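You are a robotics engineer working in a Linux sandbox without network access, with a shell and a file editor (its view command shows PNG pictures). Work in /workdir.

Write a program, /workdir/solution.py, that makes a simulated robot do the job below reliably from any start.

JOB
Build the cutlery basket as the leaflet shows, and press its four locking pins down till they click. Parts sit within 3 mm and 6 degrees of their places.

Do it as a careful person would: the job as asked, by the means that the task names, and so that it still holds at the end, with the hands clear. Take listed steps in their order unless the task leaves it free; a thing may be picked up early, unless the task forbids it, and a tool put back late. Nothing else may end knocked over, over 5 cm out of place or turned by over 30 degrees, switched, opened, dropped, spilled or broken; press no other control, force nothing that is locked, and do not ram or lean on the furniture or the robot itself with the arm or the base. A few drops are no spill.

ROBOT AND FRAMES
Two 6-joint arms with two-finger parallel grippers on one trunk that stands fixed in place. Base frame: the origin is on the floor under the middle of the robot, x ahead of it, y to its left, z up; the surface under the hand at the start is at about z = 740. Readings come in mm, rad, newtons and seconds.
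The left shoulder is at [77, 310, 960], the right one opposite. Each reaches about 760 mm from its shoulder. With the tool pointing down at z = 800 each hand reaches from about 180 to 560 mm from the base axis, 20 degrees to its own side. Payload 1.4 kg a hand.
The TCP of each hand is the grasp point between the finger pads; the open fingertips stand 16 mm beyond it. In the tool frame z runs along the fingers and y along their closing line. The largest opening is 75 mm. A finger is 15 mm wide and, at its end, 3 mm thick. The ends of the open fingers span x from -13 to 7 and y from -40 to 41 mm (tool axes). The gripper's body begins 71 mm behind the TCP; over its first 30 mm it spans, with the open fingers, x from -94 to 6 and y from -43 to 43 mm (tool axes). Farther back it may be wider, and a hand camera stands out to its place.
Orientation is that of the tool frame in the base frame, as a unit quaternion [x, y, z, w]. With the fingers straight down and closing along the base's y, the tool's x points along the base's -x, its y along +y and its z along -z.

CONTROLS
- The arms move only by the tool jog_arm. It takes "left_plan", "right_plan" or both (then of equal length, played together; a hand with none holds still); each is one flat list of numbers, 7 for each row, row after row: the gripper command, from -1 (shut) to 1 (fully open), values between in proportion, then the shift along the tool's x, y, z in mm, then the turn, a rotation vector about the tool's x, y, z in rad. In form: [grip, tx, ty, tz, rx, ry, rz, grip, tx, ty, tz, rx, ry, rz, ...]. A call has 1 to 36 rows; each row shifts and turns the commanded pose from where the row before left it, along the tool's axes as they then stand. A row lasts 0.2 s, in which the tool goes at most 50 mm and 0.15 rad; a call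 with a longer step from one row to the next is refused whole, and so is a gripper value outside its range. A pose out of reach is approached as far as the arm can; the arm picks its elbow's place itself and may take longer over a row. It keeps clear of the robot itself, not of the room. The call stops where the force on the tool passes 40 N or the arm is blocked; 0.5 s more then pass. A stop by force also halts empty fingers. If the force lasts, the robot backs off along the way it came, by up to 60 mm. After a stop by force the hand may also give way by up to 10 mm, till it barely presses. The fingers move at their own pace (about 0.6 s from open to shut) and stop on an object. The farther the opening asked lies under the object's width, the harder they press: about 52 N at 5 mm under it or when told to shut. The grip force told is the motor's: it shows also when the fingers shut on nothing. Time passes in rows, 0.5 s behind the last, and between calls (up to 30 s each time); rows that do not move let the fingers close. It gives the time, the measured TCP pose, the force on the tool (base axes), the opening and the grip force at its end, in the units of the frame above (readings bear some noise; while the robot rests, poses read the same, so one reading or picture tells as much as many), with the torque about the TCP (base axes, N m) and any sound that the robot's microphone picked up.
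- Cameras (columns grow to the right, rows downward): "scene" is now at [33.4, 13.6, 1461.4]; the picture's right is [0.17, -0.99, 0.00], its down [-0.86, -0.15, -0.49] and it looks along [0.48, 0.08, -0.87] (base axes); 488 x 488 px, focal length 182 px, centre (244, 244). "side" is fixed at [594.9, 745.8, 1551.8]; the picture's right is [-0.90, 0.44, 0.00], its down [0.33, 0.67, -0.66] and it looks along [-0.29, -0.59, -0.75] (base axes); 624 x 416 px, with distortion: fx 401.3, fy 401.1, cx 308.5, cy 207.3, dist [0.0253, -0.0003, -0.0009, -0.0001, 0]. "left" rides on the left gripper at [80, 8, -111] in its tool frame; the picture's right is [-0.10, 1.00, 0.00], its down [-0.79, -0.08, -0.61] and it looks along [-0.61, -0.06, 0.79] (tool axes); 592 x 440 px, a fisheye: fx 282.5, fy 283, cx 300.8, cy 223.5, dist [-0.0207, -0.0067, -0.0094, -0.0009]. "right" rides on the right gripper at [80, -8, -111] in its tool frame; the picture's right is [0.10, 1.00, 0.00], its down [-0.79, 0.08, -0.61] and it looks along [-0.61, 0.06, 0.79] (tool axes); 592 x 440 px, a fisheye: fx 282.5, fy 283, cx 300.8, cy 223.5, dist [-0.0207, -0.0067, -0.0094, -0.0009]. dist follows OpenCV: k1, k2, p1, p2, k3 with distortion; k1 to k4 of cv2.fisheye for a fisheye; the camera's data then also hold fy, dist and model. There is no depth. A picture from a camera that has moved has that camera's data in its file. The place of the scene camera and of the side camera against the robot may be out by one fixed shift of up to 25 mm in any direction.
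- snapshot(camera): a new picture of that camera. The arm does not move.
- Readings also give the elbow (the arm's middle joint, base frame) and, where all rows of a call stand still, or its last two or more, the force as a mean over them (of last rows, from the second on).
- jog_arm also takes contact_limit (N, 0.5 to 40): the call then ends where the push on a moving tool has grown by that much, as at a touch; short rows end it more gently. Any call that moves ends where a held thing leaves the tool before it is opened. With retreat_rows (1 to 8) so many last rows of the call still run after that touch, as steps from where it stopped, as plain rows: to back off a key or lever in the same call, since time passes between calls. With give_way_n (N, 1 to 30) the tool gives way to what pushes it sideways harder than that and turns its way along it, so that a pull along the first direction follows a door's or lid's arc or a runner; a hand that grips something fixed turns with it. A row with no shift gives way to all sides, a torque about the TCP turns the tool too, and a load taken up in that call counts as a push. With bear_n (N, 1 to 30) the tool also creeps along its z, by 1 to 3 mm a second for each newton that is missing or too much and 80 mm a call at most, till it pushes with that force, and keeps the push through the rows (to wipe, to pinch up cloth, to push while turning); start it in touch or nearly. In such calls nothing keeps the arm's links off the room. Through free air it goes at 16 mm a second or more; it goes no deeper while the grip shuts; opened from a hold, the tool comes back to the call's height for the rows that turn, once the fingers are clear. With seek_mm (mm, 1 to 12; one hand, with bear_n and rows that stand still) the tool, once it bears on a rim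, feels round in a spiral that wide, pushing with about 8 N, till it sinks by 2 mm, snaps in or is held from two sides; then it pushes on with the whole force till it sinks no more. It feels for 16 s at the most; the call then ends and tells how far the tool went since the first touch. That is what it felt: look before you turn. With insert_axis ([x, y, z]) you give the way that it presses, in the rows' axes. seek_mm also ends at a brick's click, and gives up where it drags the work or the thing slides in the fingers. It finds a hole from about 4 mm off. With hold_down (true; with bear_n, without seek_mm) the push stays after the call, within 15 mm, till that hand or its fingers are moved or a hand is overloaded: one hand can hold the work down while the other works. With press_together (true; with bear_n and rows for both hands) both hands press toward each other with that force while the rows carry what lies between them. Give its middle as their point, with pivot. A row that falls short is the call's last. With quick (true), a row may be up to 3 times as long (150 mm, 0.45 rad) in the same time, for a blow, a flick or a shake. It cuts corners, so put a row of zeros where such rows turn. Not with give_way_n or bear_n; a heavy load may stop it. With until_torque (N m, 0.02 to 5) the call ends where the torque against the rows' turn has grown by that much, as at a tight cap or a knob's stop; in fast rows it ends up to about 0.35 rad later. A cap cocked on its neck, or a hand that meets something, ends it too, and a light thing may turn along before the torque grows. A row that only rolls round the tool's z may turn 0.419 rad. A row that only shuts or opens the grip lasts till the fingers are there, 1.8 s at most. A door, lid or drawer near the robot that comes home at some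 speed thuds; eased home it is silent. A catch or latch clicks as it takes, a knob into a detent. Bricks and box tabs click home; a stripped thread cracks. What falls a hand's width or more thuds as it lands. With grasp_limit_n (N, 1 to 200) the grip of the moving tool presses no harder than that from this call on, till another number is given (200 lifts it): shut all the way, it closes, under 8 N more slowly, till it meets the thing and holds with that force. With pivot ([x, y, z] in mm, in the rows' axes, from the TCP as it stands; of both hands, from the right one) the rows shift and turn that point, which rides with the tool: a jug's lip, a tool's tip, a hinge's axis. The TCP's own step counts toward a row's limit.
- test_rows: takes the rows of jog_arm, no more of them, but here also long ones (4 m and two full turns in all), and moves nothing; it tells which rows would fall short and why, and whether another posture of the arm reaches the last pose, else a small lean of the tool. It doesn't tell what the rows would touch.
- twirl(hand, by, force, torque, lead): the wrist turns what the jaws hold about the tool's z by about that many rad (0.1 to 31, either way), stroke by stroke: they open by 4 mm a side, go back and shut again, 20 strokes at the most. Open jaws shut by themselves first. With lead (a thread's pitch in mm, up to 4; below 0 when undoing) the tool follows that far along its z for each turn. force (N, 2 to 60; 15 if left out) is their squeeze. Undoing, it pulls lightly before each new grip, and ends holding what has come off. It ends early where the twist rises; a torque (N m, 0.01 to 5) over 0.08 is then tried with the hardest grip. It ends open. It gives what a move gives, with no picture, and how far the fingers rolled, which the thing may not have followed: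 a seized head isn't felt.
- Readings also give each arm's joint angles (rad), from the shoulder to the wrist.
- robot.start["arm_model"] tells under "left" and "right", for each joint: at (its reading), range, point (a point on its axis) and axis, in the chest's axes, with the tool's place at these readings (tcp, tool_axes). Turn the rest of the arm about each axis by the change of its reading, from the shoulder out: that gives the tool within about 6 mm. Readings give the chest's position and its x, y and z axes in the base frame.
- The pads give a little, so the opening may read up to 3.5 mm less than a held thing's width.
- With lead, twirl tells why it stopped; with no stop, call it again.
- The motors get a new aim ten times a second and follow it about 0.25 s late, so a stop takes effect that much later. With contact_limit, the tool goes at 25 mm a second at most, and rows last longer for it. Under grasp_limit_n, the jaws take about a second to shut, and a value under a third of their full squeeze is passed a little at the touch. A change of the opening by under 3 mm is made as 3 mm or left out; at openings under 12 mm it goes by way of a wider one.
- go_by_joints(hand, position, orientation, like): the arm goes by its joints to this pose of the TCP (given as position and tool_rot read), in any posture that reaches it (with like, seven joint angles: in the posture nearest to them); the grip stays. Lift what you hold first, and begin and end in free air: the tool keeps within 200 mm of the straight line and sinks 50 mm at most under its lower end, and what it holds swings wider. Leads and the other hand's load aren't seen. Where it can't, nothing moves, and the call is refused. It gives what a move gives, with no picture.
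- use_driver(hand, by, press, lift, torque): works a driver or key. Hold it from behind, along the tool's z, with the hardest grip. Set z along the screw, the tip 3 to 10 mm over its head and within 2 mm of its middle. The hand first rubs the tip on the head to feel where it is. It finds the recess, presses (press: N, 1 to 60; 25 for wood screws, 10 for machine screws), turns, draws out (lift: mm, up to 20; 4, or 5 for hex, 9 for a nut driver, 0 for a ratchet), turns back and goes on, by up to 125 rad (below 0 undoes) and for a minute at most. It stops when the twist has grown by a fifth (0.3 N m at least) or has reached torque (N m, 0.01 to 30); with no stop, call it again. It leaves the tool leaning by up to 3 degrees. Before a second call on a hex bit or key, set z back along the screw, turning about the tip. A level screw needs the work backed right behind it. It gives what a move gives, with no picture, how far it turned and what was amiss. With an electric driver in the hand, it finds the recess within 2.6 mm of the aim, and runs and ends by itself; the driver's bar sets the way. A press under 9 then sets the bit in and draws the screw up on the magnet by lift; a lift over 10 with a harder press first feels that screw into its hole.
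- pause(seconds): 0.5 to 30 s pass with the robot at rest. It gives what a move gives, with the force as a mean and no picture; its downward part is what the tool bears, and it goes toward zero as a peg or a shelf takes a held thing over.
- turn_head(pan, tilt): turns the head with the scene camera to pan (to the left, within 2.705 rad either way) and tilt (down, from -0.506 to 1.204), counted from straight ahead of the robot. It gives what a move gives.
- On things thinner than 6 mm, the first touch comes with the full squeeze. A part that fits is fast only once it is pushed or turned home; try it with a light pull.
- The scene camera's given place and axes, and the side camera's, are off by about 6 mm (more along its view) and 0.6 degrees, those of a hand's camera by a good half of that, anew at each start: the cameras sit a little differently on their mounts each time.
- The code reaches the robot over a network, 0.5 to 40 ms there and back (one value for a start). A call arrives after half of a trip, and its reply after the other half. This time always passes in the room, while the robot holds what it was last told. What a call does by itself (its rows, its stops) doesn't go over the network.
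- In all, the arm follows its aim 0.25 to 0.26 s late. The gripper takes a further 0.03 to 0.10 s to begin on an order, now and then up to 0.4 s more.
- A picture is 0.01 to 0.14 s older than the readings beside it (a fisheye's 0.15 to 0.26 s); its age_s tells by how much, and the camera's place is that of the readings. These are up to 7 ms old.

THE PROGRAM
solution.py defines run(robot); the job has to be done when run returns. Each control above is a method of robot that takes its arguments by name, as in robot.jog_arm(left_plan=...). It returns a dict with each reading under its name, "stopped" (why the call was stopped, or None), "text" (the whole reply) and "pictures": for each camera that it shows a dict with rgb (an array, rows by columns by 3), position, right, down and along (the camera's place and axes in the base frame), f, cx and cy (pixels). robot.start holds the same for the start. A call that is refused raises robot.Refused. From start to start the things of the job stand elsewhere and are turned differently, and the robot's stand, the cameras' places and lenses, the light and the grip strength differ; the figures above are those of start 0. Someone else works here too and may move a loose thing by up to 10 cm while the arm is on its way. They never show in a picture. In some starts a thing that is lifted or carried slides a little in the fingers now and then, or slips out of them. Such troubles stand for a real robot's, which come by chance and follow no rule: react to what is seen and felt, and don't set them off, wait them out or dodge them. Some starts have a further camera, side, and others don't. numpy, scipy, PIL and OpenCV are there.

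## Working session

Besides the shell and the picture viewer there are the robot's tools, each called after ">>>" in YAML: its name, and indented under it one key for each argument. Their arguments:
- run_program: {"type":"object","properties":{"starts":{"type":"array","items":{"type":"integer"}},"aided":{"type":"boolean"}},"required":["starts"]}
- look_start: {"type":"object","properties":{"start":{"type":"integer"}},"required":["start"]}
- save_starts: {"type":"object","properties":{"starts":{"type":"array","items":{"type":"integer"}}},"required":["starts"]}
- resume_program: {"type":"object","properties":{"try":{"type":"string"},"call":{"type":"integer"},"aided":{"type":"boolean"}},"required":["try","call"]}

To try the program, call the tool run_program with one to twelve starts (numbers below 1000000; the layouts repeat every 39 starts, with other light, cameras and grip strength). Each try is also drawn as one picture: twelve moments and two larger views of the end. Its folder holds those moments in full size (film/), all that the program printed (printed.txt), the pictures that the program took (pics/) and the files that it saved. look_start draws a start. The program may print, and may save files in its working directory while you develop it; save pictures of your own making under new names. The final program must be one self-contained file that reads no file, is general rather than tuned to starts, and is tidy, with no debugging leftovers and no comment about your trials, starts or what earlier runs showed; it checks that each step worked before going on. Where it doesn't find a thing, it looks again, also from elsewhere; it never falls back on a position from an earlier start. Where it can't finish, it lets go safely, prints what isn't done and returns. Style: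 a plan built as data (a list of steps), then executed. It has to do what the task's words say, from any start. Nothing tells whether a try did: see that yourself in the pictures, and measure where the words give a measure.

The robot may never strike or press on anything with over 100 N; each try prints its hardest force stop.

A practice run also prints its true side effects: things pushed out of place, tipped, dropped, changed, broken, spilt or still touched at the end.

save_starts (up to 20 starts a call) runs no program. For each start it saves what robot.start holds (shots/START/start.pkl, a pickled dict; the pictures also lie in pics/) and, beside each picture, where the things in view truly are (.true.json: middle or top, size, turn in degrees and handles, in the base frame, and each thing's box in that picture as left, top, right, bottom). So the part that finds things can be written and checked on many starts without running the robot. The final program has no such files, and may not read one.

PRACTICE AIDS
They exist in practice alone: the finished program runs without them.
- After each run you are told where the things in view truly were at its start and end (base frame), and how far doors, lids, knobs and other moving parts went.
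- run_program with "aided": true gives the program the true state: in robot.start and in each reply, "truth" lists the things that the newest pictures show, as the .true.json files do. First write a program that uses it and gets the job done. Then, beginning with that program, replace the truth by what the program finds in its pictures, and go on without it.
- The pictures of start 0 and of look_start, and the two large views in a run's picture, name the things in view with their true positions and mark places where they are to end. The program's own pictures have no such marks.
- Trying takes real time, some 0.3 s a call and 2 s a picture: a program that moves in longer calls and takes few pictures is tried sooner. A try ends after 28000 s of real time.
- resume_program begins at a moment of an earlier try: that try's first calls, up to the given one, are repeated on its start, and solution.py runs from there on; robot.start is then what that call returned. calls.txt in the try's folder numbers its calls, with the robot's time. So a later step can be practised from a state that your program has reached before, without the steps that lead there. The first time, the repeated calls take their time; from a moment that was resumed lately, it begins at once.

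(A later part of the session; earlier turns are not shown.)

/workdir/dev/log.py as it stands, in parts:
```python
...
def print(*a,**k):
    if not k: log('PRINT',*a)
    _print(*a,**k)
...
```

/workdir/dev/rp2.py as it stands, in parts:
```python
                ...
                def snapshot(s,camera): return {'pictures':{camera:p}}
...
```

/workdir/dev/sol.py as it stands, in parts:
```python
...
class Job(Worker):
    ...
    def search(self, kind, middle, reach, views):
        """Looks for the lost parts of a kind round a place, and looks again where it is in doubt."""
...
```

```bash
cd /workdir; cat src/d_world.py
```

```text
# ---------------------------------------------------------------- the filter

# How far an arm may be out: the joints' zeros, their sag under weight, the arm's foot and the tool's
# place; then the rest, which changes slowly with posture, and the gears' play, which changes fast.
ARM_DOUBT = np.array([[0.008, 0.01, 0.006, 0.037, 0.022, 0.04], [0, 0.007, 0.005, 0.1, 0.2, 0],
                      [8.5, 2, 1, 0.005, 0.012, 0.001], [0.7, 0.5, 3.5, 0.001, 0.002, 0.005],
                      [0.7, 0.7, 0.5, 0.003, 0.0035, 0.002], [0.0024, 0.0006, 0.0006, 0.001, 0.001, 0.001]])
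DRIFT_TRAVEL, PLAY_TRAVEL = 0.6, 0.015
MOUNT_DOUBT = np.array([2.2, 2.2, 3.8, 0.005, 0.005, 0.005])
EDGE_DOUBT = np.diag(np.repeat([0.15, 0.0007], 3) ** 2)
MIDDLE = np.array([400.0, 0.0, 750.0])


def doubts(level, height, tilt, yaw):
    return np.array([level, level, height, tilt, tilt, yaw])


def corrected(pose, error):
    return frame(rot(error[..., 3:]) @ pose[..., :3, :3], pose[..., :3, 3] + error[..., :3])


SEAT_DOUBT = doubts(0.5, 0.7, 0.012, 0.003)


class Thing:
    """Its pose is given in the base frame or, while a hand holds it, in that tool's frame."""

    def __init__(self, kind, pose, index, base):
        self.kind, self.shape, self.own_pose, self.index = kind, SHAPES[kind], pose, index
        self.base, self.hand, self.fit = base, None, None
        self.lost, self.locked, self.haunts, self.misses = False, False, [], []

    @property
    def pose(self):
        return self.hand.tool() @ self.own_pose if self.hand else self.own_pose

    @property
    def place(self):
        return self.pose[:3, 3]

    @property
    def root(self):
        return self.base.root if self.base else self

    @property
    def missing(self):
        return self.lost or self.root.lost

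    def rides_on(self, other):
        return self is other or (self.base is not None and self.base.rides_on(other))


class Hand:
    """What is known of an arm: its readings, and how far the truth lies from them."""

    def __init__(self, side, world, start):
        self.side, self.world, self.outward = side, world, 1 if side == "left" else -1
        self.errors = np.zeros(ARM_DOUBT.size)
        self.index, self.mount_index = world.grow(ARM_DOUBT.ravel()), world.grow(MOUNT_DOUBT)
        self.joints = np.delete(start[side + "_joint angles"], 2)
        self.read(start)
        self.mount = self.told_mount = inverse(self.read_pose) @ View(start["pictures"][side]).told_pose
        world.hands.append(self)
        slopes = np.zeros((3, len(world.cov)))
        slopes[:, self.index] = self.error_terms(np.array([0.3, 0.4, 1.5, 1.1, np.pi / 2, 0]))[:3]
        world.update(slopes, np.eye(3) / 3.5 ** 2, np.zeros(3))
        world.prior = world.cov.copy()

    def read(self, reply):
        pose = forward(self.side, np.delete(reply[self.side + "_joint angles"], 2))
        pose[:3, 3] = reply[self.side + "_position"]
        self._arrive(pose, max(0.0, reply[self.side + "_opening"]))

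    def recall(self, view):
        """Takes the arm to be where it was when it took a picture."""
        self._arrive(view.told_pose @ inverse(self.told_mount), view.opening)
        view.pose = self.camera()

    def _arrive(self, pose, opening):
        joints = solve_joints(self.side, pose)[0]
        travel = abs(joints - self.joints)
        kept = np.exp(-np.concatenate([np.full(6, norm(travel) / DRIFT_TRAVEL), travel / PLAY_TRAVEL]))
        self.errors[-12:] *= kept
        self.world.fade(self.index[-12:], kept, ARM_DOUBT[-2:].ravel())
        self.joints, self.opening, self.read_pose, self.terms = joints, opening, pose, self.error_terms(joints)

    def error_terms(self, joints):
        """The TCP's shift and the tool's turn that each of the arm's errors gives."""
        pose, motions = forward(self.side, joints), joint_motions(self.side, joints)
        here = frame(origin=pose[..., :3, 3])
        terms = [motions, motions * gravity_loads(self.side, joints)[..., None, :],
                 adjoint(frame(origin=MIDDLE)), adjoint(pose), adjoint(here), motions]
        return adjoint(inverse(here)) @ np.concatenate(np.broadcast_arrays(*terms), -1)

    def tool(self):
        return corrected(self.read_pose, self.terms @ self.errors)

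    def tool_at(self, joints):
        return corrected(forward(self.side, joints), self.error_terms(joints) @ self.errors)

    def joints_for(self, pose):
        """What the joints will read when the tool is truly at a pose, and how far that is from their ends."""
        joints, margin = solve_joints(self.side, corrected(pose, -self.terms @ self.errors))
        for _ in range(2):
            joints, margin = solve_joints(self.side, corrected(pose, -self.error_terms(joints) @ self.errors))
        return joints, margin

    def parts(self):
        """The shapes that make up the arm, with their poses."""
        _, (_, shoulder, elbow, wrist, centre, _), hinges = chain(self.side, self.joints)
        return [(gripper_shape(self.side, self.opening), self.tool()), (UPPER_ARM_ROD, along(elbow - shoulder, shoulder)),
                (FOREARM_ROD, along(elbow - wrist, wrist + 20 * Z)), (WRIST_MOTOR, along(self.outward * hinges[4], centre))]

    def camera(self):
        return self.tool() @ self.mount

    def motion(self, of_camera=False):
        """How the tool or the camera moves with the filter's state."""
        motion = np.zeros((6, len(self.world.cov)))
        motion[:, self.index] = adjoint(frame(origin=self.tool()[:3, 3])) @ self.terms
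        if of_camera:
            motion[:, self.mount_index] = adjoint(self.camera())
        return motion

    def mask(self, view):
        """The part of a picture that the gripper leaves free."""
        covered = np.zeros(view.lens.shape, np.uint8)
        for way, back, pad in finger_lines(self.side, self.opening):
            corners = np.vstack([back, pad[0] + 2.2 * (pad[1] - pad[0]), pad[0], back[0] - 19 * X])
            outline = view.project(apply(inverse(self.mount), corners))
            cv2.fillPoly(covered, [np.rint(outline).astype(np.int32)], 1)
            covered[int(outline[len(back) - 1, 1]):, 105:495] = 1
        return view.lens * (cv2.dilate(covered, np.ones((7, 7), np.uint8)) == 0)


class World:
    """The poses of all things and the arms' errors, with their joint covariance."""

    def __init__(self):
        self.cov = self.prior = np.zeros((0, 0))
        self.things, self.hands = [], []
        self.fixtures = [(STAND, np.eye(4))]
        self.daring = 0

    def forget(self):
        self.things, self.cov = [], self.prior.copy()
        for hand in self.hands:
            hand.errors, hand.mount = 0 * hand.errors, hand.told_mount

    def mistrust(self):
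        """Allows that what was learnt of the arms is partly wrong."""
        self.cov[:len(self.prior), :len(self.prior)] += 0.04 * self.prior

    def grow(self, sigmas):
        index = len(self.cov) + np.arange(len(sigmas))
        self.cov = np.pad(self.cov, (0, len(sigmas)))
        self.cov[index, index] = np.square(sigmas)
        return index

    def fade(self, index, kept, sigmas):
        self.cov[index] *= kept[:, None]
        self.cov[:, index] *= kept
        self.cov[index, index] += (1 - kept ** 2) * sigmas ** 2

    def of(self, *kinds):
        return [thing for thing in self.things if thing.kind in kinds]

    def family(self, thing):
        """A thing and all that rests on it."""
        return [rider for rider in self.things if rider.rides_on(thing)]

    def placed(self, without=()):
        """The shapes and poses of all things and arms but those named, and those that are lost."""
        arms = [part for hand in self.hands if hand not in without for part in hand.parts()]
        return [(thing.shape, thing.pose) for thing in self.things if thing not in without and not thing.missing] + arms + self.fixtures

    def solids(self, without=()):
        return Solids(self.placed(without))

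    def motion(self, thing):
        motion = thing.hand.motion() if thing.hand else np.zeros((6, len(self.cov)))
        motion[:, thing.index] = adjoint(thing.pose)
        return motion

    def _tie(self, thing, pose, motion, sigmas):
        """From now on the thing's error is that motion, and a doubt of its own."""
        link = np.eye(len(self.cov))
        link[thing.index] = np.linalg.solve(adjoint(pose), motion)
        self.cov = link @ self.cov @ link.T
        self.cov[thing.index, thing.index] += np.square(sigmas)

    def add(self, kind, pose, sigmas, base=None):
        thing = Thing(kind, pose, self.grow(np.zeros(6)), base)
        self.things.append(thing)
        self.put(thing, pose, sigmas, base)
        return thing

    def put(self, thing, pose, sigmas, base=None):
        """Forgets where a thing was; it is now believed to be at this pose, resting on base."""
        change = pose @ inverse(thing.pose)
        self._tie(thing, pose, self.motion(base) if base else np.zeros((6, len(self.cov))), sigmas)
        thing.own_pose, thing.base, thing.hand = pose, base, None
        for rider in self.things:
            if rider.base is thing:
                self.put(rider, change @ rider.pose, SEAT_DOUBT, thing)

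    def turn_over(self, thing, turn):
        """Gives a thing another of the frames in which it looks the same."""
        self._tie(thing, thing.pose @ turn, self.motion(thing), np.zeros(6))
        thing.own_pose = thing.own_pose @ turn

    def hand_over(self, thing, hand, sigmas, base=None):
        """A hand takes the thing, or with None lets go of it."""
        pose = thing.pose
        self._tie(thing, pose, self.motion(thing) - (hand.motion() if hand else 0), sigmas)
        thing.own_pose, thing.hand, thing.base = inverse(hand.tool()) @ pose if hand else pose, hand, base

    def regrip(self, thing, pose, spread):
        """The held thing now has this pose in the tool, give or take spread times a unit error."""
        self.cov[thing.index], self.cov[:, thing.index] = 0, 0
        self.cov[np.ix_(thing.index, thing.index)] = spread @ spread.T
        thing.own_pose = pose

    def loosen(self, thing, sigmas, pivot=None):
        """The thing may have moved by so much in its own or a pivot's frame, with all that rests on it."""
        spread = np.zeros((len(self.cov), 6))
        for rider in self.family(thing):
            spread[rider.index] = adjoint(inverse(rider.pose) @ (thing.pose if pivot is None else pivot)) * sigmas
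        self.cov += spread @ spread.T

    def doubt(self, thing, base, points):
        """The largest standard error in where points of a thing are against another, along x, y and z."""
        motion = self.motion(thing) - (self.motion(base) if base else 0)
        slopes = adjoint(frame(origin=-apply(thing.pose, points)))[:, :3] @ motion
        return np.sqrt(dot(slopes @ self.cov, slopes)).max(0)

    def update(self, slopes, weight, pull):
        """Takes in a measurement of slopes @ state, given by its normal equations."""
        cross = self.cov @ slopes.T
        gain = cross @ np.linalg.inv(np.eye(len(pull)) + weight @ slopes @ cross)
        self.cov -= gain @ weight @ cross.T
        self.cov = (self.cov + self.cov.T) / 2
        step = gain @ pull
        for thing in self.things:
            thing.own_pose = nudged(thing.own_pose, step[thing.index])
        for hand in self.hands:
            hand.errors += step[hand.index]
            hand.mount = nudged(hand.mount, step[hand.mount_index])

    def match(self, view, shape, pose, motion, others, mask=None, least=0.35):
        """Fits a shape to a picture and, where enough of its edges show, learns from that."""
        view.pose = view.hand.camera()
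        slopes = np.linalg.solve(adjoint(pose), motion - view.hand.motion(of_camera=True))
        fit = view.fit(shape, pose, slopes @ self.cov @ slopes.T + EDGE_DOUBT, others, mask)
        if fit.points >= 12 and fit.support > least + 2.5 / fit.points + 0.025 * min(fit.leap, 5):
            soften = np.linalg.inv(np.eye(6) + fit.weight @ EDGE_DOUBT * (1 + fit.leap ** 2))
            self.update(slopes, soften @ fit.weight, soften @ fit.pull)
            fit.used = True
        return fit

    def match_thing(self, view, thing, least=0.35):
        return self.match(view, thing.shape, thing.pose, self.motion(thing), self.solids([thing, view.hand]), None, least)

    def backing(self, views, things):
        """How well pictures bear out some things; nothing is learnt from them."""
        fits = []
        for view in views:
            view.hand.recall(view)
            fits += [self.match_thing(view, thing, least=1) for thing in things]
        return merit(fits)

    def witness(self, view, root, sigmas, bar, pivot=None):
        """A thing or a divider on it, if its support is under the bar and far better at a pose within these doubts."""
        view.pose, cov = view.hand.camera(), self.cov.copy()
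        witnesses = [rider for rider in self.family(root) if rider is root or "divider" in rider.kind]
        thing = max(witnesses, key=lambda rider: len(
            view.outline(rider.shape, rider.pose, self.solids([rider, view.hand]), view.free)[0]))
        stayed = strayed = self.match_thing(view, thing, least=1)
        if stayed.support < bar:
            self.loosen(root, sigmas, pivot)
            strayed = self.match_thing(view, thing, least=1)
        self.cov = cov
        better = strayed.support > stayed.support + 0.12 and merit([strayed]) > max(merit([stayed]) + 0.1, 0.42)
        return thing if better else None

    def reconsider(self, view, root, sigmas, bar, pivot=None):
        """Takes a thing to have moved if there is a witness to that."""
        thing, cov = self.witness(view, root, sigmas, bar, pivot), self.cov.copy()
        if thing:
            self.loosen(root, sigmas, pivot)
            self.see(view, [thing])
            self.cov = self.cov if thing.fit.used else cov

    def view_of(self, hand, picture):
        """A picture just taken; the fingers in it tell how the camera sits."""
        view = View(picture)
        view.hand, view.opening = hand, hand.opening
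        hand.recall(view)
        held = Solids([(thing.shape, thing.pose) for thing in self.things if thing.hand is hand])
        self.match(view, fingers_shape(hand.side, hand.opening), hand.tool(), hand.motion(), held, view.lens, 0.45)
        view.free, view.pose = hand.mask(view), hand.camera()
        return view

    def see(self, view, things):
        view.hand.recall(view)
        for thing in things:
            for _ in range(3):
                thing.fit = self.match_thing(view, thing)
                if not thing.fit.used or thing.fit.leap < 3:
                    break
        view.pose = view.hand.camera()

    def study(self, views, things):
        """Learns from several pictures, beginning with those that show the first of the things best."""
        views = list(views)
        while views:
            best = max(views, key=lambda view: self.backing([view], things[:1]))
            views.remove(best)
            self.see(best, things)
```

```bash
cd /workdir; cp solution.py old/sol_b13.py; cat > solution.py <<'E'
def run(robot):
    print(robot.start["text"][:1500])
    for c in ("side","scene","right"):
        try: r=robot.snapshot(camera=c)
        except Exception as e: print(e)
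E
```

```text
(no output)
```

>>> resume_program:
  try: "034_start209"
  call: 97

```text
start 209: the program ran to its end; ended at 252 s after 3 calls; force stops 0; side effects: basket tray rail is still touched; basket post is still touched; picture: runs/035_start209/film.png
truly, at the start (base frame, mm): cutlery basket middle [387.0, -67.0, 775.0], turned 3.0 degrees; long divider middle [371.0, 204.0, 782.0], turned 2.0 degrees; long divider middle [372.0, 159.0, 782.0], turned 2.0 degrees; short divider middle [365.0, 339.0, 782.0], turned 2.0 degrees; short divider middle [367.0, 294.0, 782.0], turned 2.0 degrees; short divider middle [369.0, 249.0, 782.0], turned 2.0 degrees; top rail middle [378.0, -395.0, 751.0], turned 6.0 degrees; corner post middle [301.0, -377.0, 784.0], turned -84.0 degrees; corner post middle [365.0, -243.0, 751.0], turned 115.0 degrees; corner post middle [400.0, -365.0, 784.0], turned -84.0 degrees; corner post middle [570.0, -277.0, 763.0], turned -78.0 degrees; locking pin middle [308.0, -432.0, 797.0], turned -84.0 degrees; locking pin middle [357.0, -426.0, 797.0], turned -84.0 degrees; locking pin middle [406.0, -421.0, 797.0], turned -84.0 degrees; locking pin middle [457.0, -413.0, 797.0], turned -84.0 degrees; divider tray middle [369.0, 249.0, 752.0], turned -88.0 degrees
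truly, at the end (base frame, mm): cutlery basket middle [387.0, -67.0, 775.0], turned 3.0 degrees; long divider middle [371.0, 204.0, 782.0], turned 2.0 degrees; long divider middle [372.0, 159.0, 782.0], turned 2.0 degrees; short divider middle [365.0, 339.0, 782.0], turned 2.0 degrees; short divider middle [367.0, 294.0, 782.0], turned 2.0 degrees; short divider middle [369.0, 249.0, 782.0], turned 2.0 degrees; top rail middle [378.0, -393.0, 751.0], turned 6.0 degrees; corner post middle [300.0, -375.0, 784.0], turned -84.0 degrees; corner post middle [366.0, -243.0, 751.0], turned 112.0 degrees; corner post middle [400.0, -363.0, 784.0], turned -83.0 degrees; corner post middle [350.0, -369.0, 784.0], turned -137.0 degrees; locking pin middle [307.0, -427.0, 797.0], turned -83.0 degrees; locking pin middle [356.0, -421.0, 797.0], turned -83.0 degrees; locking pin middle [406.0, -415.0, 797.0], turned -83.0 degrees; locking pin middle [457.0, -413.0, 797.0], turned -84.0 degrees; rail tray middle [378.0, -393.0, 762.0], turned -84.0 degrees
t: 252.2
left_position: [269.4, 500.2, 1054.7]
left_tool_rot: [-0.364, 0.918, 0.06, 0.145]
left_contact_force: [-0.2, -1.1, -0.9]
left_mean force: [-0.04, 0.05, 0.14]
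left_ft_torque: [0.01, -0.03, 0.0]
left_opening: 74.9
left_grasp_force: 0.1
left_joint angles: [-0.761, -0.017, 0.0, 1.534, 1.309, 1.573, -0.007]
left_elbow: [71.0, 310.9, 1223.9]
right_position: [344.7, -250.4, 766.7]
right_tool_rot: [-0.177, 0.957, 0.032, 0.228]
right_contact_force: [-1.1, 0.3, 5.4]
right_mean force: [-1.04, -0.35, 5.84]
right_ft_torque: [-0.01, 0.07, -0.65]
right_opening: 25.7
right_grasp_force: 54.6
right_joint angles: [0.159, 0.257, 0.0, 2.566, -0.141, 1.497, -0.19]
right_elbow: [145.9, -286.2, 1215.0]
right joints allow a turn about the tool's z of: [2.443, -1.92]
chest position: [-0.2, -0.0, 960.0]
chest axes: [[1.0, 0.0, 0.0001], [0.0, 1.0, 0.0], [-0.0001, 0.0, 1.0]]
head pan, tilt: [-0.169, 1.023]
```

```bash
cd /workdir; sed -n 1,30p src/b_models.py; sed -n 165,278p src/b_models.py; python3 - <<'E'
import glob,re,collections
d=collections.defaultdict(list)
for f in sorted(glob.glob('runs/03[0-3]_*/log.txt')+glob.glob('runs/02[6-9]_*/log.txt')):
    k=None
    for l in open(f):
        if 'TAKE' in l:
            m=re.search(r'TAKE (.*?) (right|left) cost (\S+) at \[(.*?)\].*\] (\S+) q',l); z=float(m[4].split()[2]); k=(m[1],m[5],'loose' if m[1]=='post' and abs(z-784)>3 else '')
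        m=re.search(r'grip 0 (\S+)',l)
        if m and k: d[k if k[0]!='post' else (k[0],k[2])].append(float(m[1])); k=None
import numpy as np
for k,v in sorted(d.items()): print(k,len(v),np.percentile(v,[0,5,50,95,100]).round(1), sorted(v)[-6:])
E
```

```text
# ---------------------------------------------------------------- the things' shapes

BLUE, YELLOW, RED, WHITE, GREY, STEEL, DARK = range(7)
ASLANT, SQUARELY = 0.12, 0.8

BASKET_HALF, BASKET_HIGH, FLOOR = np.array([140.0, 105.0]), 70.0, 4.0
WALL, RIBBED_WALL = 6.0, 8.7
CORNERS = combos((-126, 126), (-91, 91))
LONG_SLOTS, SHORT_SLOTS = (-33.2, 33.2), (-67.25, 0.0, 67.25)
LONG_HALF, SHORT_HALF, DIVIDER_HIGH, DIVIDER_THICK, NOTCH = 133.0, 98.0, 76.0, 4.0, 5.0
RAIL_HIGH, RAIL_BAR = 14.0, 15.5
POST_LONG, POST_RADIUS, SPIGOT_RADIUS, BORE_RADIUS = 71.0, 11.4, 7.5, 4.25
SPIGOT = 12.5
SHOULDER_AT = POST_LONG / 2 - SPIGOT
PIN_LONG, PIN_RADIUS, HEAD_RADIUS, HEAD_HIGH = 98.0, 3.5, 11.8, 15.5
TRAY_HALF, TRAY_FLOOR, TRAY_RIM = np.array([170.4, 135.5]), 4.0, 11.0
RACK_HALF, RACK_HOLES = 93.7, (-75.0, -25.0, 25.0, 75.0)
POST_RACK_Y, POST_RACK_HIGH, PIN_RACK_Y, PIN_RACK_HIGH = 27.5, 21.0, -27.0, 44.0
CLIP_ROWS = (-90.0, -45.0, 0.0, 45.0, 90.0)
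LEAFLET_WIDE, LEAFLET_HIGH, LEAFLET_LEAN = 420.0, 297.0, 30 * DEG


class Shape:
    """Boxes and upright cylinders that fill a thing, and points on its edges.

    An edge point holds its place, its tangent, the normals of the two faces that meet
    there, its colour, and for a crease, which also shows where it is no outline, how
    squarely the first face, the brighter one, has to be seen."""

    def __init__(self, colour):
    shape.ring((PIN_LONG - 2) * Z, HEAD_RADIUS, count=28)
    shape.ring(0.7 * Z, PIN_RADIUS - 0.7, -Z, count=12, colour=STEEL)
    return shape


def tray_shape(racks):
    shape = Shape(DARK)
    x, y = TRAY_HALF
    shape.solid((-x, -y, 0), (x, y, TRAY_FLOOR))
    for sign in (-1, 1):
        shape.solid((-x, sign * (y - 4), 0), (x, sign * y, TRAY_RIM))
        shape.solid((sign * (x - 4), -y, 0), (sign * x, y, TRAY_RIM))
    shape.oblong(TRAY_RIM * Z, TRAY_HALF, cut=(20, 20), step=12)
    for y, half, high, hole in racks:
        shape.solid((-RACK_HALF, y - half, 0), (RACK_HALF, y + half, high), colour=WHITE)
        shape.oblong(np.array([0, y, high]), (RACK_HALF, half), colour=WHITE, crease=ASLANT)
        for x in RACK_HOLES:
            shape.ring((x, y, high), hole, hole=True, count=12, colour=WHITE, crease=ASLANT)
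    return shape


def leaflet_shape():
    """The origin is at the middle of the lower edge; z runs up the sheet, x into it."""
    shape = Shape(WHITE)
    half = LEAFLET_WIDE / 2
    shape.solid((0, -half, 0), (30, half, LEAFLET_HIGH))
    for z, out in ((0, -Z), (LEAFLET_HIGH, Z)):
        shape.line((0, -half, z), (0, half, z), -X, out, 8, crease=ASLANT)
    for sign in (-1, 1):
        shape.line((0, sign * half, 0), (0, sign * half, LEAFLET_HIGH), -X, sign * Y, 8, crease=ASLANT)
    return shape


SHAPES = {
    "basket": basket_shape(),
    "rail": frame_shape(RAIL_HIGH, RAIL_BAR),
    "long divider": divider_shape(LONG_HALF, YELLOW, SHORT_SLOTS, DIVIDER_HIGH, (-100, -33.5, 33.5, 100)),
    "short divider": divider_shape(SHORT_HALF, WHITE, LONG_SLOTS, 0, (-65.3, 0, 65.3)),
    "post": post_shape(),
    "pin": pin_shape(),
    "rail tray": tray_shape([(POST_RACK_Y, 18.3, POST_RACK_HIGH, 8.4), (PIN_RACK_Y, 15.6, PIN_RACK_HIGH, 4.9)]),
    "divider tray": tray_shape([]),
    "leaflet": leaflet_shape(),
}

# The right hand's fingers in tool axes, y counting outward from the pad: the back's outline, and the pad's far edge.
FINGER_BACKS = {-1: [(6.4, 0, 14.2), (7.8, 2.1, 12), (7.7, 5.05, -4.7), (8, 6.7, -14.6), (7.5, 22.3, -51.4), (5.3, 23.95, -62)],
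                1: [(5.8, 0, 15.3), (8.1, 1.2, 11.35), (8, 4.35, -6.2), (8.2, 5.85, -15), (8.2, 22.7, -55.5), (8, 22.9, -62.4)]}
FINGER_PADS = {-1: [(-17.3, 0.5, 4.4), (-37, 1.5, -20.5)], 1: [(-17.6, 0.4, 4.4), (-44, 1.3, -30)]}


def finger_lines(side, opening):
    for sign in (-1, 1):
        way = sign if side == "right" else -sign
        yield way, *(np.array(line[sign]) * [1, way, 1] + way * opening / 2 * Y for line in (FINGER_BACKS, FINGER_PADS))


def fingers_shape(side, opening):
    shape = Shape(DARK)
    to_camera = unit(X - Z)
    for way, back, pad in finger_lines(side, opening):
        shape.line(back[0], back[1], to_camera, Z, 1.0, crease=ASLANT)
        for a, b in zip(back[1:], back[2:]):
            shape.line(a, b, to_camera, way * Y, 2.5, crease=ASLANT)
        if opening > 18:
            shape.line(*pad, to_camera, -way * Y, 3.0, crease=ASLANT)
    return shape


def rod_shape(radius, low, high):
    shape = Shape(DARK)
    shape.barrel(low, high, radius)
    return shape


def stand_shape():
    """The plate that carries both arms, their feet, and the head's mast with room to spare."""
    shape = Shape(DARK)
    shape.solid((-60, -450, 838), (195, 450, 896))
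    for y in (-300, 300):
        shape.barrel(896, 1000, 50, (SHOULDER[0], y))
    shape.barrel(896, 1600, 75, (-35, 0))
    return shape


# A finger in slices along the tool's z: the slice's place, its far edge and its thickness.
FINGER_SLICES = ((13.8, -11, 3.6), (5, -22, 6), (-5, -35, 9), (-16, -50, 12.5), (-29, -68, 17), (-44, -86, 21), (-60, -97, 24))
STAND, UPPER_ARM_ROD, FOREARM_ROD, WRIST_MOTOR = stand_shape(), rod_shape(42, 0, 300), rod_shape(52, -40, 260), rod_shape(38, -30, 98)


def gripper_shape(side, opening):
    shape = Shape(DARK)
    for (z, far, thick), way in itertools.product(FINGER_SLICES, (-1, 1)):
        shape.solid((far, way * opening / 2, min(z + 7, 16)), (8, way * (opening / 2 + thick), z - 7))
    shape.solid((-94, -48, -101), (8, 48, -64))
    shape.barrel(-280, -101, 33, (-TCP_OFFSET, 0))
    y = 9 if side == "left" else -9
    shape.solid((-20, y - 9, -138), (75, y + 9, -118))
    shape.solid((70, y - 15, -140), (107, y + 15, -103))
    return shape


def gripper_balls(side, opening):
    """Balls that cover the fingers closely and the rest with some room to spare."""
    fingers = [(x, way * (opening + thick) / 2, z, thick / 2 + 0.4) for z, far, thick in FINGER_SLICES for way in (-1, 1)
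               for x in np.linspace(far + thick / 2, 7.5 - thick / 2, 6)]
    camera = 9 if side == "left" else -9
    body = [(x, y, -80, 14) for x, y in combos(np.linspace(-86, -2, 5), np.linspace(-36, 36, 4))]
    body += [(x, y, -98, 22) for x, y in combos((-76, -12), (-26, 0, 26))]
    body += [(-TCP_OFFSET, 0, z, 42) for z in (-120, -170)] + [(x, camera, -128, 20) for x in (10, 35, 60)]
    horns = [(-91, way * (opening / 2 + y), -53, 4) for way in (-1, 1) for y in (3, 12, 21)]
    return np.array(fingers + horns + body + [(88, camera, -121, 28)])


('basket', '36', '') 45 [ 5.6  5.7  5.9 10.6 10.6] [10.4, 10.4, 10.6, 10.6, 10.6, 10.6]
('long divider', '24.0', '') 125 [3.  3.2 3.4 3.6 3.6] [3.6, 3.6, 3.6, 3.6, 3.6, 3.6]
('long divider', '66.64999999999999', '') 3 [62.9 62.9 62.9 62.9 62.9] [62.9, 62.9, 62.9]
('pin', '22', '') 2 [5.9 5.9 5.9 5.9 5.9] [5.9, 5.9]
('pin', '40', '') 244 [21.9 22.  22.4 22.7 24.7] [22.8, 22.8, 22.8, 22.8, 22.8, 24.7]
('post', '') 242 [20.4 20.5 21.1 21.9 22. ] [22.0, 22.0, 22.0, 22.0, 22.0, 22.0]
('post', 'loose') 157 [20.  20.2 20.6 21.8 24.8] [21.8, 21.9, 21.9, 22.0, 22.0, 24.8]
('rail', '32', '') 59 [14.8 14.8 14.9 15.  15. ] [15.0, 15.0, 15.0, 15.0, 15.0, 15.0]
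('short divider', '24.0', '') 183 [3.  3.  3.1 3.2 3.4] [3.2, 3.2, 3.2, 3.2, 3.4, 3.4]
('short divider', '65.69999999999999', '') 1 [61.4 61.4 61.4 61.4 61.4] [61.4]
```

>>> save_starts:
  starts: [204,209,211]

```text
shots/204: start.pkl, pics/000_scene.true.json, pics/000_right.true.json, pics/000_left.true.json, pics/000_side.true.json
shots/209: start.pkl, pics/000_scene.true.json, pics/000_right.true.json, pics/000_left.true.json, pics/000_side.true.json
shots/211: start.pkl, pics/000_scene.true.json, pics/000_right.true.json, pics/000_left.true.json, pics/000_side.true.json
```

```bash
cd /workdir; cp old/sol_b13.py solution.py; for f in runs/0[23]*_start{9,48,87,126}/log.txt; do echo $f; grep "TAKE post\|PRINT\|POSTS" $f | cut -c1-230 | head -9; done; grep -l "grip 0 24.8" runs/0[23]*/log.txt
```

```text
runs/020_start9/log.txt
[115|41] POSTS [([459.0, -264.0, 766.0], 63), ([411.0, -369.0, 771.0], 59), ([421.0, -248.0, 770.0], 88), ([742.0, -231.0, 766.0], 55)]
[115|41] TAKE post right cost 3.4 at [ 410.5 -369.5  771.1] tool z [0.69, 0.01, -0.72] phi 15 grip [-2.4  0.  18.7] 42 q [-0.3  0.4  2.6 -0.5  1.3 -0.2]
[183|68] TAKE post right cost 6.4 at [ 460.1 -269.1  771.8] tool z [0.01, -0.49, -0.87] phi 30 grip [-1.6  0.  19.2] 32 q [0.2 0.8 1.6 0.9 2.  1.8]
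[240|99] TAKE post right cost 9.4 at [ 420.5 -248.7  769.4] tool z [0.15, -0.53, -0.83] phi -60 grip [-11.9   0.   19.4] 42 q [ 0.5  0.9  1.6  0.8  2.1 -0.8]
[605|291] TAKE post right cost 4.4 at [ 515.4 -318.5  785.9] tool z [0.74, -0.21, -0.63] phi -50 grip [-3.5  0.  15. ] 42 q [ 0.   0.5  2.2 -0.4  1.8  0.2]
[713|359] TAKE post right cost 2.7 at [ 466.  -315.8  786. ] tool z [0.48, -0.14, -0.86] phi -30 grip [-3.6  0.  10.2] 42 q [-0.   0.5  2.1  0.1  1.7  0.3]
[757|383] TAKE post right cost 2.9 at [ 565.7 -318.9  785.9] tool z [0.49, -0.14, -0.86] phi -30 grip [-3.6  0.  10.2] 42 q [-0.   0.8  1.5  0.3  1.7  0.3]
[794|404] PRINT Setback: no hand can take a post to its seat
[860|432] POSTS [([552.0, 108.0, 835.0], 0), ([549.0, -143.0, 834.0], 0), ([370.0, 110.0, 834.0], 1), ([745.0, -229.0, 763.0], 50)]
runs/022_start9/log.txt
[132|44] POSTS [([410.0, -369.0, 771.0], 59), ([459.0, -264.0, 766.0], 64), ([420.0, -248.0, 770.0], 88), ([743.0, -231.0, 766.0], 54)]
[132|44] TAKE post right cost 3.4 at [ 410.5 -369.3  771.5] tool z [0.69, 0.01, -0.72] phi 15 grip [-2.4  0.  18.7] 42 q [-0.3  0.4  2.6 -0.5  1.3 -0.1]
[200|69] TAKE post right cost 6.4 at [ 460.5 -269.3  771.9] tool z [0.01, -0.52, -0.85] phi 30 grip [-1.6  0.  13.2] 32 q [0.2 0.8 1.6 0.9 2.1 1.8]
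[277|114] TAKE post right cost 9.3 at [ 420.6 -248.3  769.3] tool z [0.16, -0.53, -0.83] phi -60 grip [-11.9   0.   19.4] 42 q [ 0.5  0.9  1.6  0.8  2.1 -0.8]
[662|320] TAKE post right cost 4.4 at [ 563.  -319.2  785.7] tool z [0.74, -0.22, -0.63] phi -50 grip [-3.5  0.  15. ] 42 q [ 0.   0.7  2.  -0.3  1.8  0.2]
[727|356] TAKE post right cost 2.7 at [ 513.  -317.3  785.7] tool z [0.49, -0.14, -0.86] phi -30 grip [-3.6  0.  10.2] 42 q [-0.   0.6  1.8  0.2  1.7  0.3]
[770|380] TAKE post right cost 2.8 at [ 464.3 -318.2  785.9] tool z [0.13, 0.22, -0.97] phi -15 grip [-3.4  0.  11.2] 42 q [-0.1  0.7  1.7  0.7  1.3 -1. ]
[832|421] TAKE post right cost 55.7 at [ 741.2 -230.4  766.8] tool z [0.7, 0.22, -0.68] phi 85 grip [11.7  0.  20. ] 42 q [0.  1.4 0.6 0.4 1.3 0.1]
[892|446] TAKE post right cost 5.5 at [ 430.8 -286.9  766. ] tool z [0.79, 0.02, -0.61] phi 15 grip [ 0.2  0.  28.4] 42 q [ 0.   0.4  2.7 -0.9  1.5  0. ]
runs/020_start48/log.txt
[122|42] POSTS [([458.0, -264.0, 764.0], 64), ([410.0, -369.0, 772.0], 59), ([420.0, -246.0, 767.0], 90), ([743.0, -227.0, 763.0], 59)]
[122|42] TAKE post right cost 3.3 at [ 410.4 -368.9  772.1] tool z [0.69, 0.02, -0.72] phi 15 grip [-2.4  0.  18.7] 42 q [-0.3  0.4  2.6 -0.5  1.3 -0.2]
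[194|67] TAKE post right cost 7.8 at [ 458.8 -263.3  765.6] tool z [0.02, -0.4, -0.92] phi 40 grip [ 2.8  0.  24.1] 32 q [0.2 0.8 1.6 0.9 1.9 1.8]
[250|96] TAKE post right cost 9.3 at [ 420.8 -246.7  769. ] tool z [0.16, -0.53, -0.83] phi -60 grip [-11.9   0.   19.4] 42 q [ 0.5  0.9  1.6  0.8  2.1 -0.8]
[640|304] TAKE post right cost 4.4 at [ 565.5 -318.3  786. ] tool z [0.74, -0.21, -0.63] phi -50 grip [-3.5  0.  15. ] 42 q [ 0.   0.7  1.9 -0.3  1.8  0.2]
[724|353] PRINT Setback: the right arm was stopped in row 7 (right hand): the arm was blocked; the commanded pose is now the measured one
[776|389] TAKE post right cost 2.8 at [ 465.5 -316.4  785.8] tool z [0.49, -0.14, -0.86] phi -30 grip [-3.6  0.  10.2] 42 q [-0.   0.5  2.1  0.1  1.7  0.3]
[826|417] TAKE post right cost 2.7 at [ 515.5 -317.8  785.8] tool z [0.14, 0.22, -0.97] phi -15 grip [-3.4  0.  11.2] 42 q [-0.   0.8  1.4  0.9  1.3 -1. ]
[870|444] PRINT Setback: no hand can take a post to its seat
runs/023_start48/log.txt
[286|144] PRINT Setback: dropped for the test
[348|172] POSTS [([454.0, 52.0, 747.0], 0), ([530.0, 235.0, 747.0], 0), ([531.0, 375.0, 746.0], 0)]
[409|193] POSTS [([458.0, -263.0, 766.0], 64), ([410.0, -368.0, 772.0], 59), ([420.0, -247.0, 768.0], 89), ([741.0, -226.0, 766.0], 54)]
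[537|258] PRINT The basket is built and its four pins are locked.
[537|258] PRINT 537.1 96 753
runs/025_start87/log.txt
[96|38] POSTS [([457.0, -264.0, 765.0], 64), ([409.0, -369.0, 771.0], 59), ([418.0, -247.0, 769.0], 88), ([742.0, -230.0, 763.0], 55)]
[96|38] TAKE post right cost 3.4 at [ 408.6 -369.3  771.2] tool z [0.69, 0.01, -0.72] phi 15 grip [-2.4  0.  18.7] 42 q [-0.3  0.4  2.6 -0.5  1.3 -0.2]
[165|68] TAKE post right cost 7.7 at [ 456.  -265.1  765.4] tool z [0.02, -0.4, -0.92] phi 40 grip [ 2.8  0.  24.1] 32 q [0.2 0.8 1.6 0.9 1.9 1.8]
[229|103] TAKE post right cost 9.2 at [ 417.6 -248.2  769.2] tool z [0.16, -0.53, -0.83] phi -60 grip [-11.9   0.   19.4] 42 q [ 0.5  0.9  1.7  0.8  2.1 -0.8]
[606|325] TAKE post right cost 4.3 at [ 564.  -318.7  786.5] tool z [0.74, -0.21, -0.64] phi -50 grip [-3.5  0.  15. ] 42 q [ 0.   0.7  2.  -0.3  1.8  0.2]
[659|353] TAKE post right cost 2.7 at [ 464.4 -316.2  785.7] tool z [0.49, -0.14, -0.86] phi -30 grip [-3.6  0.  10.2] 42 q [-0.   0.5  2.1  0.1  1.7  0.3]
[696|374] TAKE post right cost 2.8 at [ 512.3 -317.5  785.8] tool z [0.49, -0.14, -0.86] phi -30 grip [-3.6  0.  10.2] 42 q [-0.   0.6  1.8  0.2  1.7  0.3]
[743|403] PRINT Setback: no hand can take a post to its seat
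[768|412] PRINT Setback: no hand can take a post to its seat
runs/031_start126/log.txt
[124|42] POSTS [([459.0, -264.0, 765.0], 63), ([411.0, -369.0, 771.0], 59), ([420.0, -247.0, 768.0], 90), ([743.0, -227.0, 763.0], 55)]
[124|42] TAKE post right cost 3.4 at [ 410.8 -369.3  771.2] tool z [0.69, 0.01, -0.72] phi 15 grip [-2.4  0.  18.7] 42 q [-0.3  0.4  2.6 -0.5  1.3 -0.2]
[200|71] TAKE post right cost 7.7 at [ 458.5 -264.3  765.5] tool z [0.01, -0.4, -0.92] phi 40 grip [ 2.8  0.  24.1] 32 q [0.2 0.8 1.6 0.9 1.9 1.8]
[262|104] TAKE post right cost 9.3 at [ 421.  -247.3  769.1] tool z [0.16, -0.53, -0.83] phi -60 grip [-11.9   0.   19.4] 42 q [ 0.5  0.9  1.6  0.8  2.1 -0.8]
[664|341] TAKE post right cost 4.4 at [ 563.7 -317.8  786. ] tool z [0.74, -0.21, -0.64] phi -50 grip [-3.5  0.  15. ] 42 q [ 0.   0.7  2.  -0.3  1.8  0.2]
[720|371] TAKE post right cost 2.9 at [ 462.3 -315.6  785.6] tool z [0.49, -0.14, -0.86] phi -30 grip [-3.6  0.  10.2] 42 q [-0.   0.5  2.1  0.1  1.7  0.3]
[760|394] TAKE post right cost 2.9 at [ 513.3 -316.8  785.6] tool z [0.49, -0.14, -0.86] phi -30 grip [-3.6  0.  10.2] 42 q [-0.   0.6  1.8  0.2  1.7  0.3]
[798|417] PRINT Setback: no hand can take a post to its seat
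[821|426] PRINT Setback: no hand can take a post to its seat
runs/026_start92/log.txt
```

```bash
cd /workdir; for f in runs/025_start87/log.txt runs/031_start126/log.txt; do echo $f; grep "TAKE post\|PRINT\|POSTS" $f | cut -c1-200 | tail -n +8; done; grep -B12 -A14 "grip 0 24.8" runs/026_start92/log.txt | cut -c1-200; sed -n 60,199p src/a_base.py
```

```text
runs/025_start87/log.txt
[743|403] PRINT Setback: no hand can take a post to its seat
[768|412] PRINT Setback: no hand can take a post to its seat
[788|420] PRINT Setback: no hand can take a post to its seat
[807|428] PRINT Setback: no hand can take a post to its seat
[825|436] TAKE post right cost 121.7 at [ 744.7 -228.3  758.5] tool z [0.74, -0.02, -0.67] phi 80 grip [11.3  0.  15. ] 32 q [0.1 1.4 0.6 0.3 1.6 0.2]
[889|468] PRINT Setback: the right arm finds no free way
[1014|549] PRINT Setback: the right arm was stopped in row 6 (right hand): the arm was blocked; the commanded pose is now the measured one
[1337|732] PRINT The basket is built and its four pins are locked.
[1337|732] PRINT 1336.8 267 2624
runs/031_start126/log.txt
[798|417] PRINT Setback: no hand can take a post to its seat
[821|426] PRINT Setback: no hand can take a post to its seat
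[841|434] PRINT Setback: no hand can take a post to its seat
[859|442] PRINT Setback: no hand can take a post to its seat
[880|450] TAKE post right cost 76.6 at [ 743.1 -226.7  759.1] tool z [0.76, 0.01, -0.65] phi 80 grip [11.3  0.   5. ] 42 q [0.1 1.4 0.5 0.3 1.6 0.1]
[935|476] TAKE post right cost 5.8 at [ 427.5 -280.7  764.5] tool z [0.78, 0.01, -0.63] phi 15 grip [ 0.2  0.  28.4] 42 q [ 0.   0.4  2.7 -0.8  1.6  0.1]
[1119|594] PRINT Setback: the right arm was stopped in row 4 (right hand): the arm was blocked; the commanded pose is now the measured one
[1469|801] PRINT The basket is built and its four pins are locked.
[1469|801] PRINT 1469.4 293 2719
[208|81]   push 3 [ 354.3 -367.9  750.5] F [ 0.  -0.3  3. ]
[210|83]   push 6 [ 354.3 -368.1  749. ] F [-1.6 -0.5  6.7]
[212|84]   push 0 [ 354.4 -369.1  750.7] F [-1.2 -0.6  2.1]
[214|85]   grip 32 32.5
[216|87]   v33 r pi:60/0.15! po:78/0.82 rel [ 0.3 -0.3  1.7] sd [0.3 0.3 1.1]  t-e [ 0.6 -0.3 -1.7] tilt 180
[216|87] TAKE post right cost 13.9 at [ 366.6 -241.4  752. ] tool z [0.38, 0.17, -0.91] phi 65 grip [ 9.6  0.  23.8] 42 q [ 0.2  0.3  2.6 -0.2  1.5 -0.2]
[232|89]   v34 r ba:296/0.44(2.0) lo:27/0.78(1.9) lo:53/0.23! sh:29/0.00! sh:30/0.04! sh:34/0.35! po:73/0.72 t-e [ 0.2  1.3 -1.6] tilt 90
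[235|90]   run 0 [0.9 2.1 0.6] 
[235|91]   v35 r ba:235/0.44(2.2) lo:21/0.92(1.8) lo:29/0.54(1.6) sh:27/0.04! sh:29/0.26! sh:32/0.37! po:72/0.68 t-e [ 0.3  1.2 -1.4] tilt 90
[237|92]   run 0 [-0.5  0.8 -0.6] 
[237|93]   v36 r ba:221/0.46 sh:27/0.03! sh:29/0.23! sh:32/0.41! po:72/0.67 t-e [ 0.4  1.3 -1.6] tilt 90
[242|94]   run 22 [ 1.5 -0.1  0.7] 
[248|95]   grip 0 24.8
[250|96] FIT post seat [ 347.9 -316.4  765.6] rail tray
[256|98]   v37 r ra:252/0.88(1.6) po*:36/0.68(1.4) 
[258|99]   run 0 [ 2.  -0.7 -3.1] 
[258|100]   RECON post [ 1.  -5.5 -5. ]
[258|100]   v38 r ra:225/0.90(2.3) po*:39/0.82 rel [ -2.4 -20.1   1.3] sd [0.3 0.6 0.7] in [-20.9   0.1  23.4] t-e [ 0.8 -1.1 -0.6] tilt 105
[261|101]   run 0 [-2.7  1.4 -4.2] 
[261|102]   v39 r ra:203/0.85(2.1) po*:39/0.78 rel [  2.2 -13.5   3.9] sd [0.3 0.4 0.6] in [-20.9   0.2  23.2] t-e [ 1.6 -0.6 -0.1] tilt 115
[263|103]   run 0 [-3.2  1.  -3.1] 
[263|104]   v40 r ba:21/0.95(1.0) po*:39/0.82 rel [  3.1 -13.    4.9] sd [0.2 0.4 0.5] in [-20.8   0.2  23.1] t-e [ 0.7 -0.9 -0.9] tilt 115
[266|105]   run 0 [-1.2  1.6 -2.7] 
[266|106]   v41 r po*:39/0.83 rel [  0.9 -12.9   3.9] sd [0.2 0.3 0.5] in [-20.8   0.2  23.1] t-e [ 1.  -0.8 -0.4] tilt 115
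[269|107]   run 0 [-1.6  1.1 -4.7] 
[269|108]   v42 r ba:21/0.95 po*:38/0.83 rel [  2.2 -12.6   4.9] sd [0.2 0.3 0.5] in [-20.8   0.2  23. ] t-e [ 0.9 -0.8 -0.7] tilt 115
[272|109]   run 1.0 [ -2.7   1.7 -11.6] 
        pose[..., None, :3, 3] if pose.ndim > 2 else pose[:3, 3])


def yaw_of(pose):
    return np.arctan2(pose[1, 0], pose[0, 0])


def wrap(angle, period=2 * np.pi):
    return (angle + period / 2) % period - period / 2


def norm(vectors):
    return np.linalg.norm(vectors, axis=-1)


def unit(vectors):
    vectors = np.asarray(vectors, float)
    return vectors / (norm(vectors)[..., None] + 1e-12)


def dot(a, b):
    return (a * b).sum(-1)


def angle_between(a, b):
    return np.arccos(np.clip(dot(unit(a), unit(b)), -1, 1))


def along(axis, origin=(0, 0, 0)):
    """Frames whose z is the given axis."""
    axis = unit(axis)
    side = unit(np.cross(np.where(abs(axis[..., 2:]) > 0.9, -X, Z), axis))
    return frame(np.stack([np.cross(side, axis), side, axis], -1), origin)


def adjoint(pose):
    """Turns a small motion in a frame's own axes into one about the base's origin."""
    axes = pose[..., :3, :3]
    return np.block([[axes, np.cross(pose[..., :3, 3:], axes, axis=-2)], [0 * axes, axes]])


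def between(a, b, shares):
    shares = np.asarray(shares, float)[:, None]
    turn = rotvec(a[:3, :3].T @ b[:3, :3])
    return frame(a[:3, :3] @ rot(shares * turn), a[:3, 3] + shares * (b[:3, 3] - a[:3, 3]))


def combos(*lists):
    return np.array(list(itertools.product(*lists)), float)


# ---------------------------------------------------------------- kinematics

MIRROR = np.diag([1.0, -1.0, 1.0, 1.0])
SHOULDER = np.array([60.0, -300.0, 960.1])
SHOULDER_OUT, UPPER_ARM, WRIST, HAND, TCP_OFFSET = 20.0, 264.0, 74.0, 166.3, 44.0
FOREARM, FOREARM_BEND = np.hypot(245, 60), np.arctan2(60, 245)
JOINT_LOW = np.array([-2.583, -1.536, 0.40, -1.536, 0.035, -2.059])
JOINT_HIGH = np.array([3.019, 2.059, 3.054, 1.536, 3.107, 2.059])


def sided(side, pose):
    """The left arm is the mirror image of the right one."""
    return MIRROR @ pose @ MIRROR if side == "left" else pose


def wrist_axes(swing, pitch, lean):
    out = np.stack([np.cos(swing), np.sin(swing), 0 * swing], -1)
    across = np.cross(Z, out)
    ahead = np.sin(pitch)[..., None] * out + np.cos(pitch)[..., None] * Z
    hinge = np.cross(across, ahead)
    sin, cos = np.sin(lean)[..., None], np.cos(lean)[..., None]
    return out, across, ahead, np.stack([hinge, sin * across - cos * ahead, sin * ahead + cos * across], -1)


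def chain(side, q):
    """The tool's pose, and a point and the axis of each joint."""
    q = np.moveaxis(np.asarray(q, float), -1, 0)
    out, across, ahead, axes = wrist_axes(q[0], q[1] + q[2] + q[3], q[4])

    def link(length, angle):
        return length * (np.sin(angle)[..., None] * out + np.cos(angle)[..., None] * Z)

    shoulder = SHOULDER + SHOULDER_OUT * out
    elbow = shoulder + link(UPPER_ARM, q[1])
    wrist = elbow + link(FOREARM, q[1] + q[2] - FOREARM_BEND)
    centre = wrist + WRIST * ahead
    tool = axes @ rot(q[5][..., None] * Z)
    pose = frame(tool, centre + HAND * tool[..., 2] + TCP_OFFSET * tool[..., 0])
    points = np.stack([SHOULDER + 0 * out, shoulder, elbow, wrist, centre, centre], -2)
    hinges = np.stack([Z + 0 * out, across, across, across, axes[..., 0], axes[..., 2]], -2)
    if side == "left":
        points, hinges = points * [1, -1, 1], hinges * [-1, 1, -1]
    return sided(side, pose), points, hinges


def forward(side, q):
    return chain(side, q)[0]


def joint_motions(side, q):
    """The motion about the base's origin that each joint gives (6 by 6)."""
    _, points, hinges = chain(side, q)
    return np.concatenate([np.cross(points, hinges), hinges], -1).swapaxes(-1, -2)


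def solve_joints(side, pose):
    """Joint angles for tool poses, and how far (rad) they keep from the joints' ends."""
    pose = sided(side, pose)
    tool_x, tool_z = pose[..., :3, 0], pose[..., :3, 2]
    centre = pose[..., :3, 3] - HAND * tool_z - TCP_OFFSET * tool_x - SHOULDER
    swing = np.arctan2(centre[..., 1], centre[..., 0])
    out = np.stack([np.cos(swing), np.sin(swing), 0 * swing], -1)
    pitch = np.arctan2(dot(tool_z, out), tool_z[..., 2]) % (2 * np.pi)
    lean = np.arccos(np.clip(dot(tool_z, np.cross(Z, out)), -1, 1))
    axes = wrist_axes(swing, pitch, lean)[3]
    roll = np.arctan2(dot(tool_x, axes[..., 1]), dot(tool_x, axes[..., 0]))
    reach = dot(centre, out) - SHOULDER_OUT - WRIST * np.sin(pitch)
    rise = centre[..., 2] - WRIST * np.cos(pitch)
    cos = (reach ** 2 + rise ** 2 - UPPER_ARM ** 2 - FOREARM ** 2) / (2 * UPPER_ARM * FOREARM)
    bend = np.arccos(np.clip(cos, -1, 1))
    lift = np.arctan2(reach, rise) - np.arctan2(FOREARM * np.sin(bend), UPPER_ARM + FOREARM * np.cos(bend))
    elbow = bend + FOREARM_BEND
    q = np.stack([swing, lift, elbow, pitch - lift - elbow, lean, roll], -1)
    return q, np.minimum(q - JOINT_LOW, JOINT_HIGH - q).min(-1) - np.maximum(cos - 1, 0)


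def gravity_loads(side, q):
    """The weight's torque on each joint, in rough units (kg m)."""
    pose, points, hinges = chain(side, q)
    elbow, wrist, centre = (points[..., i, :] for i in (2, 3, 4))
    masses = [(2, 1.3, (points[..., 1, :] + elbow) / 2), (3, 1.0, (elbow + wrist) / 2), (4, 0.45, (wrist + centre) / 2),
              (6, 0.8, centre + 60 * pose[..., :3, 2] + 8 * pose[..., :3, 0])]
    loads = np.zeros(np.shape(q))
    for joints, mass, place in masses:
        torque = dot(np.cross(place[..., None, :] - points, -Z), hinges)
        loads[..., :joints] += mass / 1000 * torque[..., :joints]
    return loads
```

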